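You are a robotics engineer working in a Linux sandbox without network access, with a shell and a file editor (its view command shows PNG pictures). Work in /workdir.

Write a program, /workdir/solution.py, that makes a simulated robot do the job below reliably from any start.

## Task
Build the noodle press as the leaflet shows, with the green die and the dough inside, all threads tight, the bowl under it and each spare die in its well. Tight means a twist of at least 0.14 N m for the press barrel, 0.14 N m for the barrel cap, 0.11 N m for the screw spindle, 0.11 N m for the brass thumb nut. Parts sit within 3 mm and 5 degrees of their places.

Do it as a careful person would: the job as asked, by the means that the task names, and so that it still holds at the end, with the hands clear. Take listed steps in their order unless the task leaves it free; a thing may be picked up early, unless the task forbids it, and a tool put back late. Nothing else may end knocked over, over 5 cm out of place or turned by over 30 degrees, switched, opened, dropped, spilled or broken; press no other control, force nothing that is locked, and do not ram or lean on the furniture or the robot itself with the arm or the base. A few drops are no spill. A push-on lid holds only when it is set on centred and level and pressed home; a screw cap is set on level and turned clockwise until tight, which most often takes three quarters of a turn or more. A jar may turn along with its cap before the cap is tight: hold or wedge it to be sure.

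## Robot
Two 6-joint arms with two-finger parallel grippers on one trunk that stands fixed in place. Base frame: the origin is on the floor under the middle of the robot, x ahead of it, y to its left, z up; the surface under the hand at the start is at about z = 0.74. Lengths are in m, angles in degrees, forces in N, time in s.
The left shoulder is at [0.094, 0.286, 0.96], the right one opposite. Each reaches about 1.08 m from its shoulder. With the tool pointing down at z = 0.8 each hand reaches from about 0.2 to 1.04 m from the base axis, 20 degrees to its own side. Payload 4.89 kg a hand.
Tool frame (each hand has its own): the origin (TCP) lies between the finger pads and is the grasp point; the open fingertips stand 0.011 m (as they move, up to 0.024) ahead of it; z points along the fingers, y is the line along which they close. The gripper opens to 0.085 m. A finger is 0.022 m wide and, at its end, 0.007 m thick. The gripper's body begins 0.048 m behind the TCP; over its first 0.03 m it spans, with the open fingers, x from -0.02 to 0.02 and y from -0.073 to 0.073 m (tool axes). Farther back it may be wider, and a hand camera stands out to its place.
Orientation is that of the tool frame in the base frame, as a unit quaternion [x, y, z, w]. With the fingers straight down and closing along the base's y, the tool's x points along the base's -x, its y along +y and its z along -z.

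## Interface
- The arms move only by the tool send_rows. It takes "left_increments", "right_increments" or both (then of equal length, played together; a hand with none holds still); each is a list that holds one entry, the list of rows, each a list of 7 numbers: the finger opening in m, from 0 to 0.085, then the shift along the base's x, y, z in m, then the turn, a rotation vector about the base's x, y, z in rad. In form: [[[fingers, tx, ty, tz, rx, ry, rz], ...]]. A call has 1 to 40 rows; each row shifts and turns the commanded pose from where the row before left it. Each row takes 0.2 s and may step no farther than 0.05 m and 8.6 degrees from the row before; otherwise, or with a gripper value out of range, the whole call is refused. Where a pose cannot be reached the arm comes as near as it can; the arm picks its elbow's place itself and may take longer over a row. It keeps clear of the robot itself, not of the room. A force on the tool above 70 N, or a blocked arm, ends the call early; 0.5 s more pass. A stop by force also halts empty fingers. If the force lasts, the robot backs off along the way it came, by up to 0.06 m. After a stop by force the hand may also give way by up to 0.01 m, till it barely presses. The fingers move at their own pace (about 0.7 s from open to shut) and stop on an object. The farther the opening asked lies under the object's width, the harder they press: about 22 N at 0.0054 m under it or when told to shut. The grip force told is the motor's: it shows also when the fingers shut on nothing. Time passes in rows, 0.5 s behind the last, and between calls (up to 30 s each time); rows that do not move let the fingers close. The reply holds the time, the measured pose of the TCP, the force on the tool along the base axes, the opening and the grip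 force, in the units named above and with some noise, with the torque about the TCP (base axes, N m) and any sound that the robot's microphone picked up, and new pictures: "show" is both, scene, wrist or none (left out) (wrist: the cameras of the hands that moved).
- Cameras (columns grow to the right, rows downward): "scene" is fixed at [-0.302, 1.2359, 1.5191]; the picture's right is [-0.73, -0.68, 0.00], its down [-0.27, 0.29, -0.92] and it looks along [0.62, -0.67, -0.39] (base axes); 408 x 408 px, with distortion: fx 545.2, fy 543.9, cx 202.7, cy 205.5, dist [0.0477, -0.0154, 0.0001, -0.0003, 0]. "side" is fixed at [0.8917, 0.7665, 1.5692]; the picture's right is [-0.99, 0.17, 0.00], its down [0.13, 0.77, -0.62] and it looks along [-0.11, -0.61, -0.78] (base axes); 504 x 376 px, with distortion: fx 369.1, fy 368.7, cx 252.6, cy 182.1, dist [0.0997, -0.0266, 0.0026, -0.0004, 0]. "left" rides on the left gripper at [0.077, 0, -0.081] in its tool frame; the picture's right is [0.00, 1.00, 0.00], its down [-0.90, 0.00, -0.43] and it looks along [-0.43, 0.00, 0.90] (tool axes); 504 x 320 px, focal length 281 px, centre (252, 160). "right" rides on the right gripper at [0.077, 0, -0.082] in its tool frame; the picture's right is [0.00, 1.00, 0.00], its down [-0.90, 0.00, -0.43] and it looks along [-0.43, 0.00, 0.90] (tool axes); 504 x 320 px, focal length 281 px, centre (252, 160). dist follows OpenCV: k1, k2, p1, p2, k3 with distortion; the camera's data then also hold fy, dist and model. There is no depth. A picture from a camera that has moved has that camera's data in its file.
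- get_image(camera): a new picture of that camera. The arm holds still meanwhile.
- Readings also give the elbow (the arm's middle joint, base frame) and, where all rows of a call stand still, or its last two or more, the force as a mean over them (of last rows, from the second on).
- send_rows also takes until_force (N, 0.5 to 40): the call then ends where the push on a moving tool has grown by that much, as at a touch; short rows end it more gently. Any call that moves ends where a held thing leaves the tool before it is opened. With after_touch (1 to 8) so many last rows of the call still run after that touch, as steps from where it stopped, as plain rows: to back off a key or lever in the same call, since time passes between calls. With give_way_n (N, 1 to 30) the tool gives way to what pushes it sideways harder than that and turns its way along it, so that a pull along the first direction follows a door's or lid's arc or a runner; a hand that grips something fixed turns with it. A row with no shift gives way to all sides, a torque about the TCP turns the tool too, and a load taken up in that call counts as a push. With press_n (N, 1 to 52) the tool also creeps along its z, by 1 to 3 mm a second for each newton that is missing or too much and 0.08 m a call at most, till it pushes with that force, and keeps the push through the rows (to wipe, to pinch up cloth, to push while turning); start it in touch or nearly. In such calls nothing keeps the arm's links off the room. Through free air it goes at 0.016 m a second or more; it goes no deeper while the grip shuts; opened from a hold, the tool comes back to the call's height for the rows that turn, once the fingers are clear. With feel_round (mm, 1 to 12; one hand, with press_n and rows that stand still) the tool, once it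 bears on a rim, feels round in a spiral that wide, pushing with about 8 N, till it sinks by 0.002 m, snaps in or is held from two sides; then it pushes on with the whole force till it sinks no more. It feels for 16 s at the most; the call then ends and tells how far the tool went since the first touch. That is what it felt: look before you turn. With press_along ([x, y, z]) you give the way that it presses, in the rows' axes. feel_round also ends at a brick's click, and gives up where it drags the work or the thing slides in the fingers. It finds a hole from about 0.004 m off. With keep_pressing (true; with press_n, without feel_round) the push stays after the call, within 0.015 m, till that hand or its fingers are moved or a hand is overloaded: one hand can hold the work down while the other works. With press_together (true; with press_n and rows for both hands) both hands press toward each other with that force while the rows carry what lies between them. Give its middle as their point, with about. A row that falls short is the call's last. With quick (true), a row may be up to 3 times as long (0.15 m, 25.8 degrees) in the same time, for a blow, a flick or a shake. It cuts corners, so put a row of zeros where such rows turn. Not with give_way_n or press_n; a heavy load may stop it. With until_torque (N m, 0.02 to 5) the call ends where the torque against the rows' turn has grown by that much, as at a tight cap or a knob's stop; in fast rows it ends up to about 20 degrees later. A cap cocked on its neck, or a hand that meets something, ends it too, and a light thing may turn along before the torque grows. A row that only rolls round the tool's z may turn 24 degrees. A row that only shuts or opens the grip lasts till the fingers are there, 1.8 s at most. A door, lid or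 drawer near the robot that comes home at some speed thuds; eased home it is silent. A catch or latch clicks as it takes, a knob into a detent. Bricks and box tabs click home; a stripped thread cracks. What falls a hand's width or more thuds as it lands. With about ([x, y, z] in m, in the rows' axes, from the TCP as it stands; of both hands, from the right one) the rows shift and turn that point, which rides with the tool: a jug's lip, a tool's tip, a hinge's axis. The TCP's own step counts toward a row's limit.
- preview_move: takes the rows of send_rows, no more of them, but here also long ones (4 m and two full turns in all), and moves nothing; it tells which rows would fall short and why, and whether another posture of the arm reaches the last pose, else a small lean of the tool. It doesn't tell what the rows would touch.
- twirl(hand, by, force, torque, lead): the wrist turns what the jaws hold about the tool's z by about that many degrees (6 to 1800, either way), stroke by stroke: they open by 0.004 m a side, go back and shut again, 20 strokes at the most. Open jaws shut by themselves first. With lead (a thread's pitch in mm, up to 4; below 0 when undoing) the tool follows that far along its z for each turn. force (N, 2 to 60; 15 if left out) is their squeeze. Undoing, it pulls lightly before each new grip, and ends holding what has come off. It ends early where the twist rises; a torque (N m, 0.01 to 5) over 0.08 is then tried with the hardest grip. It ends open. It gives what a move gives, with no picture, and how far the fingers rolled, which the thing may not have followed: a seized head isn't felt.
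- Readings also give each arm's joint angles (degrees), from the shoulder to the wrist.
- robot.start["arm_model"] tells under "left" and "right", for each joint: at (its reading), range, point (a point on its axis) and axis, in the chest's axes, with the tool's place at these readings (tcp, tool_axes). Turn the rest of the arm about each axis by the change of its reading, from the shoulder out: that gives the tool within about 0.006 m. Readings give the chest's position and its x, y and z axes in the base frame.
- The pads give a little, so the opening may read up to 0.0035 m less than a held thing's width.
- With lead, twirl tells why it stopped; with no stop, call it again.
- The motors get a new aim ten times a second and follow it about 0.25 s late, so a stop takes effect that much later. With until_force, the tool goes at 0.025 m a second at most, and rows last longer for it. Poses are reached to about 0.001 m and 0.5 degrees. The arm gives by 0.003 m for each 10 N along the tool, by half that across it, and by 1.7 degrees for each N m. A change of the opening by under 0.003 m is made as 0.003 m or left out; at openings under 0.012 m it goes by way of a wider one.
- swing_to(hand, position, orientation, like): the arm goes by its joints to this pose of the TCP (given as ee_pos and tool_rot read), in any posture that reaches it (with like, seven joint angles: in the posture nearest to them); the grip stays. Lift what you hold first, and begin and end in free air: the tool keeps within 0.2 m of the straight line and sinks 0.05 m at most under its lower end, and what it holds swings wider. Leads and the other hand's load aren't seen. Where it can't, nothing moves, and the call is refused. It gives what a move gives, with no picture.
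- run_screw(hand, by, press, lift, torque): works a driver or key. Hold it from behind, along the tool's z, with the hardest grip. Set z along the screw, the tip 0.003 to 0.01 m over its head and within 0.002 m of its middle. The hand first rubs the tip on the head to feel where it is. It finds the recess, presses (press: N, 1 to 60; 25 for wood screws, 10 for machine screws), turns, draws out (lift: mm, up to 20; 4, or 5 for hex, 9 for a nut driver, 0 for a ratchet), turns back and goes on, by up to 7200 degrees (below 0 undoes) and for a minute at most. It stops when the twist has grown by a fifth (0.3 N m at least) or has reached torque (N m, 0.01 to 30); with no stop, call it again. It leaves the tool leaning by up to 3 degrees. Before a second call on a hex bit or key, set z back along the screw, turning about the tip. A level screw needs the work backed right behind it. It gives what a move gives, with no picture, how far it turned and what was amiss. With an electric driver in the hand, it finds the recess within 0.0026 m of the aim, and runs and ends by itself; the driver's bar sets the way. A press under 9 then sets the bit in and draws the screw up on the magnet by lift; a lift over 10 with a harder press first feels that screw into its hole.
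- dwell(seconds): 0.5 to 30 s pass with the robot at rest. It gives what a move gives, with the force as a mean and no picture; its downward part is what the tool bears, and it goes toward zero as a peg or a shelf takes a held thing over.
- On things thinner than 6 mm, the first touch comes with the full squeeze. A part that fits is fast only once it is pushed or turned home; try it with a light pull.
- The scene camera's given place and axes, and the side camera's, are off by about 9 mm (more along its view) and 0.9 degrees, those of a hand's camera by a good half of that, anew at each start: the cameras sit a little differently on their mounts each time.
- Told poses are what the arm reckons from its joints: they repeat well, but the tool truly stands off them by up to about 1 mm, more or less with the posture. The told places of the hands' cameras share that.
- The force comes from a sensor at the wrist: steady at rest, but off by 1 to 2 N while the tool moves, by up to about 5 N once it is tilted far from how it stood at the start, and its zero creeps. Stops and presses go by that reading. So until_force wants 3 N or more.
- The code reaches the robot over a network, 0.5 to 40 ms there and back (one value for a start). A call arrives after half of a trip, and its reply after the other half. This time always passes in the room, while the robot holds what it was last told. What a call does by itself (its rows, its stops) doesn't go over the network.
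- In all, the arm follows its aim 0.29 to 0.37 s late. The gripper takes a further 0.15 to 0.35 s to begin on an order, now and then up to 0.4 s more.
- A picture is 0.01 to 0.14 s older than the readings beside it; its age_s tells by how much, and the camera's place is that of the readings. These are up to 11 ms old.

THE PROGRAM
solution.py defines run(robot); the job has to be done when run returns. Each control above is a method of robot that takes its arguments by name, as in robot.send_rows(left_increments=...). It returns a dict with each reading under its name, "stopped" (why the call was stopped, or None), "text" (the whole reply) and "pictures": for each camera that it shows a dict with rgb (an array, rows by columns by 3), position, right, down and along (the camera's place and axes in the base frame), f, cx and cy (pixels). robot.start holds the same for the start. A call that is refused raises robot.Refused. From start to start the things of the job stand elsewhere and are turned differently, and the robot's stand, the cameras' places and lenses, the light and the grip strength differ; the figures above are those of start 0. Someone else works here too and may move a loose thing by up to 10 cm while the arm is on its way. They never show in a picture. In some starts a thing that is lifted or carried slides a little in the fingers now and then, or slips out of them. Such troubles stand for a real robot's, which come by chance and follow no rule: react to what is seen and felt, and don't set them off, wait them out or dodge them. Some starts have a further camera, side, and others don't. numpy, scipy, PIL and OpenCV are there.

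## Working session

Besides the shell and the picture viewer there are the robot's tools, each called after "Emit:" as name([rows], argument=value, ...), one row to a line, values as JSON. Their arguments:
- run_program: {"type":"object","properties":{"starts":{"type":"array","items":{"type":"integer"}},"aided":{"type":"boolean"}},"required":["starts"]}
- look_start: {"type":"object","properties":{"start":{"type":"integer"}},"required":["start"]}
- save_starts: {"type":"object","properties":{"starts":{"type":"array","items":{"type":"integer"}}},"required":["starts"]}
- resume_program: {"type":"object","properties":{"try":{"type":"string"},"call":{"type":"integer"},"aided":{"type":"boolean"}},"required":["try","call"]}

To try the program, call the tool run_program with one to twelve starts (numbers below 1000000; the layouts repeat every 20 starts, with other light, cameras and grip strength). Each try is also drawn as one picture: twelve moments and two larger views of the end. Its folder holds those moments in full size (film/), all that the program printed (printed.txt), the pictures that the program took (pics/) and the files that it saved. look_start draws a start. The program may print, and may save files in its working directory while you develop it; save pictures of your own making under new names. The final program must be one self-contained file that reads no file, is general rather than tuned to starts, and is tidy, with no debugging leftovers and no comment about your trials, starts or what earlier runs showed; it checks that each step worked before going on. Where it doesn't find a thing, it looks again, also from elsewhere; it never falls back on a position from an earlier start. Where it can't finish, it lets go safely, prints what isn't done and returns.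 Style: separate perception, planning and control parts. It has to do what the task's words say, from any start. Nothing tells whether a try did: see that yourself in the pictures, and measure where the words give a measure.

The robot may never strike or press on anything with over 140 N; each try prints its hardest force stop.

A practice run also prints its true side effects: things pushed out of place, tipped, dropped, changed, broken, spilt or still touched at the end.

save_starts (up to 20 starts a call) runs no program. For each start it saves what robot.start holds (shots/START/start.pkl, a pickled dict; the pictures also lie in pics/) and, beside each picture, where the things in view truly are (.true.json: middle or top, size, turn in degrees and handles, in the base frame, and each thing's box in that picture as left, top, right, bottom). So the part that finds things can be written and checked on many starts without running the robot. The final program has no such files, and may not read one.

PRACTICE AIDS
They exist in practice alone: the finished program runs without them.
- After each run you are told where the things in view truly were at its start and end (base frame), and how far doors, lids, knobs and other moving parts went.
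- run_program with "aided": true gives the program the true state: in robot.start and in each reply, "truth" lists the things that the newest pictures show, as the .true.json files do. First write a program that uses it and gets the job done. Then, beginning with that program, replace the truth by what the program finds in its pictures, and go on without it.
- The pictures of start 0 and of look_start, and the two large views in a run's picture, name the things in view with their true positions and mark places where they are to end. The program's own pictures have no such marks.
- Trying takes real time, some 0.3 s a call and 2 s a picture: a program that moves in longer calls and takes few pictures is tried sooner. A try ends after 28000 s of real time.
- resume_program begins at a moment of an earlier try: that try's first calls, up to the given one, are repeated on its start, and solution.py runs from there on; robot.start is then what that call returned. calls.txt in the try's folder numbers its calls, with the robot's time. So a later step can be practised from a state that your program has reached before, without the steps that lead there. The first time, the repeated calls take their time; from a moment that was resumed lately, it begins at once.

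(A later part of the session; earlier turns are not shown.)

Emit:
run_program(starts=[120,121,122,123,124,125,126,127,128,129], aided=true)

```text
start 120: the program ran to its end; ended at 787 s after 335 calls; force stops 0; side effects: none; picture: runs/020_start120/film.png
truly, at the start (base frame, m): noodle press stand middle [0.796, 0.075, 0.79], turned -93.0 degrees; enamel bowl middle [0.629, 0.3, 0.762], turned 79.0 degrees; green noodle die middle [0.876, -0.244, 0.746], turned -134.0 degrees; white noodle die middle [0.888, -0.166, 0.746], turned -67.0 degrees; orange noodle die middle [0.794, -0.318, 0.746], turned 126.0 degrees; blue noodle die middle [0.584, -0.095, 0.746], turned 77.0 degrees; rice dough middle [0.892, 0.263, 0.761], turned 29.0 degrees; brass piston middle [0.954, 0.395, 0.754], turned 16.0 degrees; red hand wheel middle [0.61, -0.263, 0.746], turned -163.0 degrees; press barrel middle [0.984, 0.213, 0.767], turned 138.0 degrees; barrel cap middle [0.756, 0.519, 0.754], turned 171.0 degrees; screw spindle middle [0.829, -0.416, 0.752], turned -52.0 degrees; brass thumb nut middle [0.594, 0.075, 0.749], turned 170.0 degrees; spindle holder middle [0.685, -0.14, 0.755], turned -90.0 degrees; green saucer middle [0.82, 0.4, 0.743], turned -90.0 degrees
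truly, at the end (base frame, m): noodle press stand middle [0.796, 0.075, 0.79], turned -93.0 degrees; enamel bowl middle [0.799, 0.11, 0.782], turned 105.0 degrees; green noodle die middle [0.798, 0.11, 0.843], turned -137.0 degrees; white noodle die middle [0.73, -0.02, 0.762], turned -69.0 degrees; orange noodle die middle [0.79, -0.024, 0.762], turned -162.0 degrees; blue noodle die middle [0.85, -0.026, 0.762], turned 42.0 degrees; rice dough middle [0.798, 0.109, 0.87], turned 8.0 degrees; brass piston middle [0.954, 0.395, 0.754], turned 16.0 degrees; red hand wheel middle [0.61, -0.263, 0.746], turned -163.0 degrees; press barrel middle [0.798, 0.11, 0.875], turned -5.0 degrees; barrel cap middle [0.756, 0.519, 0.754], turned 171.0 degrees; screw spindle middle [0.829, -0.416, 0.752], turned -52.0 degrees; brass thumb nut middle [0.594, 0.075, 0.749], turned 170.0 degrees; spindle holder middle [0.685, -0.14, 0.755], turned -90.0 degrees; green saucer middle [0.82, 0.4, 0.743], turned -90.0 degrees; leaflet middle [1.046, -0.145, 0.873], turned -85.0 degrees
orange die: the fingers missed the orange die
orange die: the fingers missed the orange die
orange die: the fingers missed the orange die
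white die: the white die does not go in
bowl: the left arm fell short: None
dough: the dough cannot be brought in as it is held
dough: the dough cannot be brought in as it is held
dough: the dough is not where it was in the fingers
dough: the dough cannot be brought in as it is held
dough: the dough is not where it was in the fingers
solution.py", line 1880, in insist
    self.confirm(step)
    ~~~~~~~~~~~~^^^^^^
  File "solution.py", line 1994, in g
    return f(self,*a,**k)
  File "solution.py", line 1892, in confirm
    arm.travel(arm.space.vantage(scene.on_stand(step.at, 181)[:3, 3], 0.13, arm.opening))
    ~~~~~~~~~~^^^^^^^^^^^^^^^^^^^^^^^^^^^^^^^^^^^^^^^^^^^^^^^^^^^^^^^^^^^^^^^^^^^^^^^^^^^
  File "solution.py", line 1422, in travel
    route = self.space.route(self.aim, goal, width, self.load)
  File "solution.py", line 1086, in route
    ends = [float(self.gaps(tool[None], opening, load=load).min()) for tool in (start, goal)]
                            ~~~~^^^^^^
TypeError: 'NoneType' object is not subscriptable

calls 335 s 834

start 121: the program ran to its end; ended at 248 s after 117 calls; force stops 0; side effects: none; picture: runs/020_start121/film.png
truly, at the start (base frame, m): noodle press stand middle [0.675, 0.059, 0.79], turned -89.0 degrees; enamel bowl middle [0.469, 0.354, 0.762], turned -32.0 degrees; green noodle die middle [0.85, 0.006, 0.746], turned 102.0 degrees; white noodle die middle [0.467, 0.045, 0.746], turned 79.0 degrees; orange noodle die middle [0.477, -0.068, 0.746], turned 121.0 degrees; blue noodle die middle [0.618, -0.228, 0.746], turned -34.0 degrees; rice dough middle [0.801, 0.236, 0.761], turned -177.0 degrees; brass piston middle [0.513, 0.116, 0.754], turned 2.0 degrees; red hand wheel middle [0.489, -0.37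, 0.746], turned -1.0 degrees; press barrel middle [0.82, 0.339, 0.767], turned -147.0 degrees; barrel cap middle [0.377, 0.075, 0.754], turned -69.0 degrees; screw spindle middle [0.342, -0.126, 0.752], turned 101.0 degrees; brass thumb nut middle [0.675, -0.328, 0.749], turned 18.0 degrees; spindle holder middle [0.535, -0.19, 0.755], turned -90.0 degrees; green saucer middle [0.67, 0.35, 0.743], turned -90.0 degrees
truly, at the end (base frame, m): noodle press stand middle [0.675, 0.059, 0.79], turned -89.0 degrees; enamel bowl middle [0.469, 0.354, 0.762], turned -32.0 degrees; green noodle die middle [0.85, 0.006, 0.746], turned 102.0 degrees; white noodle die middle [0.467, 0.045, 0.746], turned 79.0 degrees; orange noodle die middle [0.485, -0.07, 0.746], turned 121.0 degrees; blue noodle die middle [0.618, -0.228, 0.746], turned -34.0 degrees; rice dough middle [0.801, 0.236, 0.761], turned -177.0 degrees; brass piston middle [0.513, 0.116, 0.754], turned 2.0 degrees; red hand wheel middle [0.489, -0.37, 0.746], turned -1.0 degrees; press barrel middle [0.82, 0.339, 0.767], turned -147.0 degrees; barrel cap middle [0.377, 0.075, 0.754], turned -69.0 degrees; screw spindle middle [0.342, -0.126, 0.752], turned 101.0 degrees; brass thumb nut middle [0.675, -0.328, 0.749], turned 18.0 degrees
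orange die: the fingers missed the orange die
orange die: the fingers missed the orange die
orange die: the fingers missed the orange die
orange die: the fingers missed the orange die
orange die: the fingers missed the orange die
orange die: the fingers missed the orange die
orange die: the fingers missed the orange die
Stopped: the orange die could not be fitted
Not done: orange die, blue die, white die, bowl, green die, barrel, dough, piston, cap, spindle, wheel, thumb nut
calls 117 s 248

start 122: the program ran to its end; ended at 210 s after 102 calls; force stops 0; side effects: np die orange is still touched; picture: runs/020_start122/film.png
truly, at the start (base frame, m): noodle press stand middle [0.834, 0.029, 0.79], turned -91.0 degrees; enamel bowl middle [0.695, 0.422, 0.762], turned 3.0 degrees; green noodle die middle [0.831, -0.162, 0.746], turned 155.0 degrees; white noodle die middle [0.663, -0.088, 0.746], turned -147.0 degrees; orange noodle die middle [0.812, -0.272, 0.746], turned -112.0 degrees; blue noodle die middle [0.763, -0.392, 0.746], turned -149.0 degrees; rice dough middle [1.01, 0.155, 0.761], turned -169.0 degrees; brass piston middle [0.87, 0.238, 0.754], turned 57.0 degrees; red hand wheel middle [0.661, -0.294, 0.746], turned 102.0 degrees; press barrel middle [0.574, 0.139, 0.767], turned 136.0 degrees; barrel cap middle [0.821, 0.488, 0.754], turned 55.0 degrees; screw spindle middle [0.641, -0.413, 0.752], turned -20.0 degrees; brass thumb nut middle [0.905, -0.192, 0.749], turned 145.0 degrees; spindle holder middle [0.685, -0.19, 0.755], turned -90.0 degrees; green saucer middle [0.82, 0.35, 0.743], turned -90.0 degrees
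truly, at the end (base frame, m): noodle press stand middle [0.834, 0.029, 0.79], turned -91.0 degrees; enamel bowl middle [0.695, 0.422, 0.762], turned 3.0 degrees; green noodle die middle [0.831, -0.162, 0.746], turned 155.0 degrees; white noodle die middle [0.663, -0.088, 0.746], turned -147.0 degrees; orange noodle die middle [0.562, -0.019, 0.752], turned -81.0 degrees; blue noodle die middle [0.763, -0.392, 0.746], turned -149.0 degrees; rice dough middle [1.01, 0.155, 0.761], turned -169.0 degrees; brass piston middle [0.87, 0.238, 0.754], turned 57.0 degrees; red hand wheel middle [0.661, -0.294, 0.746], turned 102.0 degrees; press barrel middle [0.574, 0.139, 0.767], turned 136.0 degrees; barrel cap middle [0.821, 0.488, 0.754], turned 55.0 degrees; screw spindle middle [0.641, -0.413, 0.752], turned -20.0 degrees; brass thumb nut middle [0.905, -0.192, 0.749], turned 145.0 degrees; spindle holder middle [0.685, -0.19, 0.755], turned -90.0 degrees; green saucer middle [0.82, 0.35, 0.743], turned -90.0 degrees
orange die: the orange die cannot be brought in as it is held
orange die: the orange die met something before it was down
orange die: the orange die met something before it was down
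orange die: the orange die met something before it was down
orange die: the orange die met something before it was down
orange die: the orange die met something before it was down
orange die: the orange die met something before it was down
Stopped: the orange die could not be fitted
Traceback (most recent call last):
  File "solution.py", line 2007, in run
    try: _run(Spy(robot))
         ~~~~^^^^^^^^^^^^
  File "solution.py", line 1938, in run
    job.finish()
    ~~~~~~~~~~^^
  File "solution.py", line 1928, in finish
    self.free_hands()
    ~~~~~~~~~~~~~~~^^
  File "solution.py", line 1925, in free_hands
    self.fitter.put_down(stop)
    ~~~~~~~~~~~~~~~~~~~~^^^^^^
  File "solution.py", line 1994, in g
    return f(self,*a,**k)
  File "solution.py", line 1739, in put_down
    raise Mishap(f'the {thing.name} met something before it was down')
<run_path>.Mishap: the orange die met something before it was down

calls 102 s 250

start 123: the program ran to its end; ended at 260 s after 121 calls; force stops 0; side effects: none; picture: runs/020_start123/film.png
truly, at the start (base frame, m): noodle press stand middle [0.669, -0.092, 0.79], turned -91.0 degrees; enamel bowl middle [0.338, 0.084, 0.762], turned -38.0 degrees; green noodle die middle [0.77, -0.452, 0.746], turned 59.0 degrees; white noodle die middle [0.486, -0.216, 0.746], turned 88.0 degrees; orange noodle die middle [0.862, -0.013, 0.746], turned 1.0 degrees; blue noodle die middle [0.687, -0.434, 0.746], turned 133.0 degrees; rice dough middle [0.588, 0.216, 0.761], turned -52.0 degrees; brass piston middle [0.466, 0.334, 0.754], turned -1.0 degrees; red hand wheel middle [0.389, -0.466, 0.746], turned -179.0 degrees; press barrel middle [0.751, 0.144, 0.767], turned 99.0 degrees; barrel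 cap middle [0.499, -0.109, 0.754], turned 4.0 degrees; screw spindle middle [0.349, -0.208, 0.752], turned -156.0 degrees; brass thumb nut middle [0.707, -0.288, 0.749], turned -51.0 degrees; spindle holder middle [0.535, -0.29, 0.755], turned -90.0 degrees; green saucer middle [0.67, 0.25, 0.743], turned -90.0 degrees; leaflet middle [0.917, -0.361, 0.873], turned -89.0 degrees
truly, at the end (base frame, m): noodle press stand middle [0.669, -0.092, 0.79], turned -91.0 degrees; enamel bowl middle [0.338, 0.084, 0.762], turned -38.0 degrees; green noodle die middle [0.77, -0.452, 0.746], turned 59.0 degrees; white noodle die middle [0.486, -0.216, 0.746], turned 88.0 degrees; orange noodle die middle [0.874, -0.025, 0.746], turned 3.0 degrees; blue noodle die middle [0.687, -0.434, 0.746], turned 133.0 degrees; rice dough middle [0.588, 0.216, 0.761], turned -52.0 degrees; brass piston middle [0.466, 0.334, 0.754], turned -1.0 degrees; red hand wheel middle [0.389, -0.466, 0.746], turned -179.0 degrees; press barrel middle [0.751, 0.144, 0.767], turned 99.0 degrees; barrel cap middle [0.499, -0.109, 0.754], turned 4.0 degrees; screw spindle middle [0.349, -0.208, 0.752], turned -156.0 degrees; brass thumb nut middle [0.707, -0.288, 0.749], turned -51.0 degrees; spindle holder middle [0.535, -0.29, 0.755], turned -90.0 degrees
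orange die: the fingers missed the orange die
orange die: the fingers missed the orange die
orange die: the fingers missed the orange die
orange die: the fingers missed the orange die
orange die: the fingers missed the orange die
orange die: the fingers missed the orange die
orange die: the fingers missed the orange die
Stopped: the orange die could not be fitted
Not done: orange die, blue die, white die, bowl, green die, barrel, dough, piston, cap, spindle, wheel, thumb nut
calls 121 s 276

start 124: the program ran to its end; ended at 700 s after 262 calls; force stops 0; side effects: np dough broken; picture: runs/020_start124/film.png
truly, at the start (base frame, m): noodle press stand middle [0.717, -0.123, 0.79], turned 179.0 degrees; enamel bowl middle [0.485, 0.18, 0.762], turned 75.0 degrees; green noodle die middle [0.828, -0.39, 0.746], turned -63.0 degrees; white noodle die middle [0.716, -0.425, 0.746], turned 127.0 degrees; orange noodle die middle [0.63, -0.456, 0.746], turned -177.0 degrees; blue noodle die middle [0.522, -0.066, 0.746], turned -37.0 degrees; rice dough middle [0.49, 0.297, 0.761], turned -136.0 degrees; brass piston middle [0.708, 0.328, 0.754], turned -120.0 degrees; red hand wheel middle [0.438, -0.236, 0.746], turned -14.0 degrees; press barrel middle [0.785, 0.094, 0.767], turned -104.0 degrees; barrel cap middle [0.567, 0.047, 0.754], turned 57.0 degrees; screw spindle middle [0.766, -0.3, 0.752], turned -78.0 degrees; brass thumb nut middle [0.662, -0.319, 0.749], turned -30.0 degrees; spindle holder middle [0.585, -0.29, 0.755], turned -90.0 degrees; green saucer middle [0.72, 0.25, 0.743], turned -90.0 degrees
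truly, at the end (base frame, m): noodle press stand middle [0.716, -0.124, 0.79], turned 179.0 degrees; enamel bowl middle [0.751, -0.126, 0.782], turned 72.0 degrees; green noodle die middle [0.751, -0.124, 0.843], turned -63.0 degrees; white noodle die middle [0.618, -0.062, 0.762], turned 123.0 degrees; orange noodle die middle [0.619, -0.122, 0.762], turned -40.0 degrees; blue noodle die middle [0.618, -0.183, 0.762], turned -37.0 degrees; rice dough middle [0.601, 0.18, 0.761], turned -135.0 degrees; brass piston middle [0.708, 0.328, 0.754], turned -120.0 degrees; red hand wheel middle [0.438, -0.236, 0.746], turned -14.0 degrees; press barrel middle [0.751, -0.124, 0.875], turned 165.0 degrees; barrel cap middle [0.567, 0.047, 0.754], turned 57.0 degrees; screw spindle middle [0.766, -0.3, 0.752], turned -78.0 degrees; brass thumb nut middle [0.662, -0.319, 0.749], turned -30.0 degrees
green die: the green die cannot be brought in as it is held
dough: the fingers missed the dough
dough: the dough is not where it was in the fingers
dough: the dough is not where it was in the fingers
dough: the fingers missed the dough
dough: the fingers missed the dough
dough: the dough is not where it seems to be
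dough: the fingers missed the dough
Stopped: the dough could not be fitted
Not done: dough, piston, cap, spindle, wheel, thumb nut
calls 262 s 692

start 125: the program ran to its end; ended at 766 s after 301 calls; force stops 0; side effects: np dough broken; picture: runs/020_start125/film.png
truly, at the start (base frame, m): noodle press stand middle [0.762, 0.089, 0.79], turned -91.0 degrees; enamel bowl middle [0.522, 0.168, 0.762], turned -105.0 degrees; green noodle die middle [0.462, -0.242, 0.746], turned -166.0 degrees; white noodle die middle [0.869, -0.199, 0.746], turned 22.0 degrees; orange noodle die middle [0.781, -0.272, 0.746], turned -23.0 degrees; blue noodle die middle [0.682, -0.423, 0.746], turned -55.0 degrees; rice dough middle [0.926, 0.066, 0.761], turned -113.0 degrees; brass piston middle [0.694, 0.351, 0.754], turned -13.0 degrees; red hand wheel middle [0.567, 0.007, 0.746], turned -20.0 degrees; press barrel middle [0.779, 0.457, 0.767], turned -45.0 degrees; barrel cap middle [0.928, 0.251, 0.754], turned 18.0 degrees; screw spindle middle [0.792, -0.113, 0.752], turned -57.0 degrees; brass thumb nut middle [0.781, -0.2, 0.749], turned 15.0 degrees; spindle holder middle [0.635, -0.19, 0.755], turned -90.0 degrees; green saucer middle [0.77, 0.35, 0.743], turned -90.0 degrees
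truly, at the end (base frame, m): noodle press stand middle [0.76, 0.089, 0.79], turned -92.0 degrees; enamel bowl middle [0.762, 0.123, 0.782], turned -65.0 degrees; green noodle die middle [0.761, 0.124, 0.843], turned -168.0 degrees; white noodle die middle [0.696, -0.008, 0.762], turned 23.0 degrees; orange noodle die middle [0.757, -0.009, 0.762], turned 36.0 degrees; blue noodle die middle [0.818, -0.011, 0.762], turned -56.0 degrees; rice dough middle [0.551, 0.161, 0.761], turned -122.0 degrees; brass piston middle [0.694, 0.351, 0.754], turned -13.0 degrees; red hand wheel middle [0.567, 0.007, 0.746], turned -20.0 degrees; press barrel middle [0.761, 0.124, 0.875], turned -166.0 degrees; barrel cap middle [0.928, 0.251, 0.754], turned 18.0 degrees; screw spindle middle [0.792, -0.113, 0.752], turned -57.0 degrees; brass thumb nut middle [0.781, -0.2, 0.749], turned 15.0 degrees
white die: the right arm fell short: None
dough: the dough cannot be brought in as it is held
dough: the dough is not where it was in the fingers
dough: the left arm fell short: stopped in row 6 (left hand): the held thing left the tool; the commanded pose is now the measured one
dough: the dough is not where it was in the fingers
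dough: the dough cannot be brought in as it is held
dough: the dough could not be lined up
dough: the dough cannot be brought in as it is held
Stopped: the dough could not be fitted
Not done: dough, piston, cap, spindle, wheel, thumb nut
calls 301 s 828

start 126: the program ran to its end; ended at 802 s after 373 calls; force stops 0; side effects: none; picture: runs/020_start126/film.png
truly, at the start (base frame, m): noodle press stand middle [0.723, -0.017, 0.79], turned -89.0 degrees; enamel bowl middle [0.609, 0.193, 0.762], turned -89.0 degrees; green noodle die middle [0.891, 0.001, 0.746], turned -117.0 degrees; white noodle die middle [0.838, -0.221, 0.746], turned -112.0 degrees; orange noodle die middle [0.71, -0.218, 0.746], turned 143.0 degrees; blue noodle die middle [0.551, 0.047, 0.746], turned -30.0 degrees; rice dough middle [0.466, 0.095, 0.761], turned -69.0 degrees; brass piston middle [0.589, 0.317, 0.754], turned -157.0 degrees; red hand wheel middle [0.49, -0.392, 0.746], turned 63.0 degrees; press barrel middle [0.871, 0.172, 0.767], turned -94.0 degrees; barrel cap middle [0.422, 0.194, 0.754], turned -168.0 degrees; screw spindle middle [0.468, -0.151, 0.752], turned -67.0 degrees; brass thumb nut middle [0.572, -0.129, 0.749], turned 37.0 degrees; green saucer middle [0.72, 0.3, 0.743], turned -90.0 degrees; spindle holder middle [0.585, -0.24, 0.755], turned -90.0 degrees
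truly, at the end (base frame, m): noodle press stand middle [0.723, -0.017, 0.79], turned -89.0 degrees; enamel bowl middle [0.609, 0.193, 0.762], turned -89.0 degrees; green noodle die middle [0.891, 0.001, 0.746], turned -117.0 degrees; white noodle die middle [0.838, -0.221, 0.746], turned -112.0 degrees; orange noodle die middle [0.724, -0.115, 0.762], turned -155.0 degrees; blue noodle die middle [0.786, -0.115, 0.764], turned -71.0 degrees; rice dough middle [0.466, 0.095, 0.761], turned -69.0 degrees; brass piston middle [0.589, 0.317, 0.754], turned -157.0 degrees; red hand wheel middle [0.49, -0.392, 0.746], turned 63.0 degrees; press barrel middle [0.871, 0.172, 0.767], turned -94.0 degrees; barrel cap middle [0.422, 0.194, 0.754], turned -168.0 degrees; screw spindle middle [0.468, -0.151, 0.752], turned -67.0 degrees; brass thumb nut middle [0.572, -0.129, 0.749], turned 37.0 degrees
orange die: the fingers missed the orange die
blue die: the blue die left the fingers
blue die: the blue die is nowhere to be seen
blue die: the blue die is nowhere to be seen
blue die: the blue die is nowhere to be seen
blue die: the left arm fell short: None
blue die: the right arm fell short: None
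blue die: the blue die is nowhere to be seen
Stopped: the blue die could not be fitted
Not done: blue die, white die, bowl, green die, barrel, dough, piston, cap, spindle, wheel, thumb nut
calls 373 s 707

start 127: the program ran to its end; ended at 415 s after 186 calls; force stops 0; side effects: np barrel is still touched; picture: runs/020_start127/film.png
truly, at the start (base frame, m): noodle press stand middle [0.697, -0.061, 0.79], turned 14.0 degrees; enamel bowl middle [0.562, 0.152, 0.762], turned -89.0 degrees; green noodle die middle [0.773, -0.375, 0.746], turned -51.0 degrees; white noodle die middle [0.531, -0.229, 0.746], turned -17.0 degrees; orange noodle die middle [0.432, -0.222, 0.746], turned -138.0 degrees; blue noodle die middle [0.731, -0.277, 0.746], turned -44.0 degrees; rice dough middle [1.004, 0.099, 0.761], turned 97.0 degrees; brass piston middle [0.453, 0.082, 0.754], turned -141.0 degrees; red hand wheel middle [0.597, -0.441, 0.746], turned 179.0 degrees; press barrel middle [0.904, 0.36, 0.767], turned 5.0 degrees; barrel cap middle [0.53, 0.329, 0.754], turned -108.0 degrees; screw spindle middle [0.834, -0.285, 0.752], turned 146.0 degrees; brass thumb nut middle [0.706, -0.373, 0.749], turned -81.0 degrees; spindle holder middle [0.635, -0.29, 0.755], turned -90.0 degrees; green saucer middle [0.77, 0.25, 0.743], turned -90.0 degrees; leaflet middle [1.021, -0.216, 0.873], turned -88.0 degrees
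truly, at the end (base frame, m): noodle press stand middle [0.697, -0.061, 0.79], turned 14.0 degrees; enamel bowl middle [0.663, -0.068, 0.782], turned -93.0 degrees; green noodle die middle [0.662, -0.07, 0.843], turned -53.0 degrees; white noodle die middle [0.806, -0.096, 0.762], turned -17.0 degrees; orange noodle die middle [0.791, -0.038, 0.762], turned -138.0 degrees; blue noodle die middle [0.777, 0.02, 0.762], turned -45.0 degrees; rice dough middle [1.004, 0.099, 0.761], turned 97.0 degrees; brass piston middle [0.453, 0.082, 0.754], turned -141.0 degrees; red hand wheel middle [0.597, -0.441, 0.746], turned 179.0 degrees; press barrel middle [0.597, 0.44, 0.768], turned 108.0 degrees; barrel cap middle [0.53, 0.329, 0.754], turned -108.0 degrees; screw spindle middle [0.834, -0.285, 0.752], turned 146.0 degrees; brass thumb nut middle [0.706, -0.373, 0.749], turned -81.0 degrees; green saucer middle [0.77, 0.25, 0.743], turned -90.0 degrees
barrel: the barrel met something before it was down
barrel: the barrel met something before it was down
barrel: the barrel met something before it was down
barrel: the barrel met something before it was down
barrel: the barrel met something before it was down
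barrel: the barrel met something before it was down
barrel: the barrel met something before it was down
Stopped: the barrel could not be fitted
Traceback (most recent call last):
  File "solution.py", line 2007, in run
    try: _run(Spy(robot))
         ~~~~^^^^^^^^^^^^
  File "solution.py", line 1938, in run
    job.finish()
    ~~~~~~~~~~^^
  File "solution.py", line 1928, in finish
    self.free_hands()
    ~~~~~~~~~~~~~~~^^
  File "solution.py", line 1925, in free_hands
    self.fitter.put_down(stop)
    ~~~~~~~~~~~~~~~~~~~~^^^^^^
  File "solution.py", line 1994, in g
    return f(self,*a,**k)
  File "solution.py", line 1739, in put_down
    raise Mishap(f'the {thing.name} met something before it was down')
<run_path>.Mishap: the barrel met something before it was down

calls 186 s 441

start 128: the program ran to its end; ended at 238 s after 109 calls; force stops 0; side effects: np die orange is still touched; picture: runs/020_start128/film.png
truly, at the start (base frame, m): noodle press stand middle [0.78, 0.002, 0.79], turned -91.0 degrees; enamel bowl middle [0.604, 0.391, 0.762], turned -108.0 degrees; green noodle die middle [0.786, -0.441, 0.746], turned -177.0 degrees; white noodle die middle [0.752, -0.209, 0.746], turned 161.0 degrees; orange noodle die middle [0.618, -0.075, 0.746], turned 26.0 degrees; blue noodle die middle [0.86, -0.365, 0.746], turned 158.0 degrees; rice dough middle [0.762, 0.4, 0.761], turned 101.0 degrees; brass piston middle [0.995, 0.196, 0.754], turned 173.0 degrees; red hand wheel middle [0.604, -0.451, 0.746], turned 137.0 degrees; press barrel middle [0.539, 0.035, 0.767], turned -112.0 degrees; barrel cap middle [0.665, 0.211, 0.754], turned -54.0 degrees; screw spindle middle [0.515, -0.102, 0.752], turned -74.0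 degrees; brass thumb nut middle [0.828, -0.276, 0.749], turned 74.0 degrees; green saucer middle [0.77, 0.3, 0.743], turned -90.0 degrees; spindle holder middle [0.635, -0.24, 0.755], turned -90.0 degrees
truly, at the end (base frame, m): noodle press stand middle [0.78, 0.002, 0.79], turned -91.0 degrees; enamel bowl middle [0.604, 0.391, 0.762], turned -108.0 degrees; green noodle die middle [0.786, -0.441, 0.746], turned -177.0 degrees; white noodle die middle [0.752, -0.209, 0.746], turned 161.0 degrees; orange noodle die middle [0.6, -0.061, 0.752], turned -33.0 degrees; blue noodle die middle [0.86, -0.365, 0.746], turned 158.0 degrees; rice dough middle [0.762, 0.4, 0.761], turned 101.0 degrees; brass piston middle [0.995, 0.196, 0.754], turned 173.0 degrees; red hand wheel middle [0.604, -0.451, 0.746], turned 137.0 degrees; press barrel middle [0.539, 0.035, 0.767], turned -112.0 degrees; barrel cap middle [0.665, 0.211, 0.754], turned -54.0 degrees; screw spindle middle [0.515, -0.102, 0.752], turned -74.0 degrees; brass thumb nut middle [0.828, -0.276, 0.749], turned 74.0 degrees; spindle holder middle [0.635, -0.24, 0.755], turned -90.0 degrees; green saucer middle [0.77, 0.3, 0.743], turned -90.0 degrees
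orange die: the orange die does not go in
orange die: the orange die met something before it was down
orange die: the orange die met something before it was down
orange die: the orange die met something before it was down
orange die: the orange die met something before it was down
orange die: the orange die met something before it was down
orange die: the orange die met something before it was down
Stopped: the orange die could not be fitted
Traceback (most recent call last):
  File "solution.py", line 2007, in run
    try: _run(Spy(robot))
         ~~~~^^^^^^^^^^^^
  File "solution.py", line 1938, in run
    job.finish()
    ~~~~~~~~~~^^
  File "solution.py", line 1928, in finish
    self.free_hands()
    ~~~~~~~~~~~~~~~^^
  File "solution.py", line 1925, in free_hands
    self.fitter.put_down(stop)
    ~~~~~~~~~~~~~~~~~~~~^^^^^^
  File "solution.py", line 1994, in g
    return f(self,*a,**k)
  File "solution.py", line 1739, in put_down
    raise Mishap(f'the {thing.name} met something before it was down')
<run_path>.Mishap: the orange die met something before it was down

calls 109 s 279

start 129: the program ran to its end; ended at 652 s after 243 calls; force stops 0; side effects: none; picture: runs/020_start129/film.png
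truly, at the start (base frame, m): noodle press stand middle [0.787, -0.122, 0.79], turned -91.0 degrees; enamel bowl middle [0.67, 0.22, 0.762], turned -90.0 degrees; green noodle die middle [0.702, -0.336, 0.746], turned -109.0 degrees; white noodle die middle [0.624, -0.315, 0.746], turned -101.0 degrees; orange noodle die middle [0.854, -0.35, 0.746], turned 85.0 degrees; blue noodle die middle [0.574, 0.032, 0.746], turned 90.0 degrees; rice dough middle [0.641, 0.037, 0.761], turned 17.0 degrees; brass piston middle [0.551, 0.304, 0.754], turned -173.0 degrees; red hand wheel middle [0.625, -0.457, 0.746], turned 55.0 degrees; press barrel middle [0.958, 0.085, 0.767], turned 145.0 degrees; barrel cap middle [0.551, 0.186, 0.754], turned 105.0 degrees; screw spindle middle [0.575, -0.112, 0.752], turned -28.0 degrees; brass thumb nut middle [0.648, -0.072, 0.749], turned 79.0 degrees; spindle holder middle [0.635, -0.24, 0.755], turned -90.0 degrees; green saucer middle [0.77, 0.3, 0.743], turned -90.0 degrees; leaflet middle [1.005, -0.276, 0.873], turned -93.0 degrees
truly, at the end (base frame, m): noodle press stand middle [0.787, -0.122, 0.79], turned -91.0 degrees; enamel bowl middle [0.786, -0.088, 0.782], turned -135.0 degrees; green noodle die middle [0.788, -0.086, 0.843], turned -110.0 degrees; white noodle die middle [0.725, -0.219, 0.762], turned -102.0 degrees; orange noodle die middle [0.784, -0.22, 0.762], turned 141.0 degrees; blue noodle die middle [0.846, -0.221, 0.762], turned 44.0 degrees; rice dough middle [0.936, 0.001, 0.761], turned 19.0 degrees; brass piston middle [0.551, 0.304, 0.754], turned -173.0 degrees; red hand wheel middle [0.625, -0.457, 0.746], turned 55.0 degrees; press barrel middle [0.787, -0.087, 0.875], turned 39.0 degrees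; barrel cap middle [0.551, 0.186, 0.754], turned 105.0 degrees; screw spindle middle [0.575, -0.112, 0.752], turned -28.0 degrees; brass thumb nut middle [0.648, -0.072, 0.749], turned 79.0 degrees
dough: the dough is not where it was in the fingers
dough: the fingers missed the dough
dough: the fingers missed the dough
dough: the fingers missed the dough
dough: the fingers missed the dough
dough: the fingers missed the dough
dough: the fingers missed the dough
Stopped: the dough could not be fitted
Not done: dough, piston, cap, spindle, wheel, thumb nut
calls 243 s 688
```

```bash
cd /workdir && ls && wc -l src/*.py
```

```text
build.py
dev
pics
runs
shots
solution.py
src
start0
tools
view
   13 src/00_header.py
   93 src/10_geometry.py
  163 src/20_shapes.py
  136 src/25_catalogue.py
  133 src/30_view.py
  225 src/35_fit.py
  148 src/40_search.py
   58 src/50_kinematics.py
  151 src/55_room.py
  200 src/60_plan.py
   37 src/65_leaflet.py
  130 src/70_arm.py
  154 src/75_lookout.py
  214 src/80_fitter.py
   85 src/90_job.py
 1940 total
```

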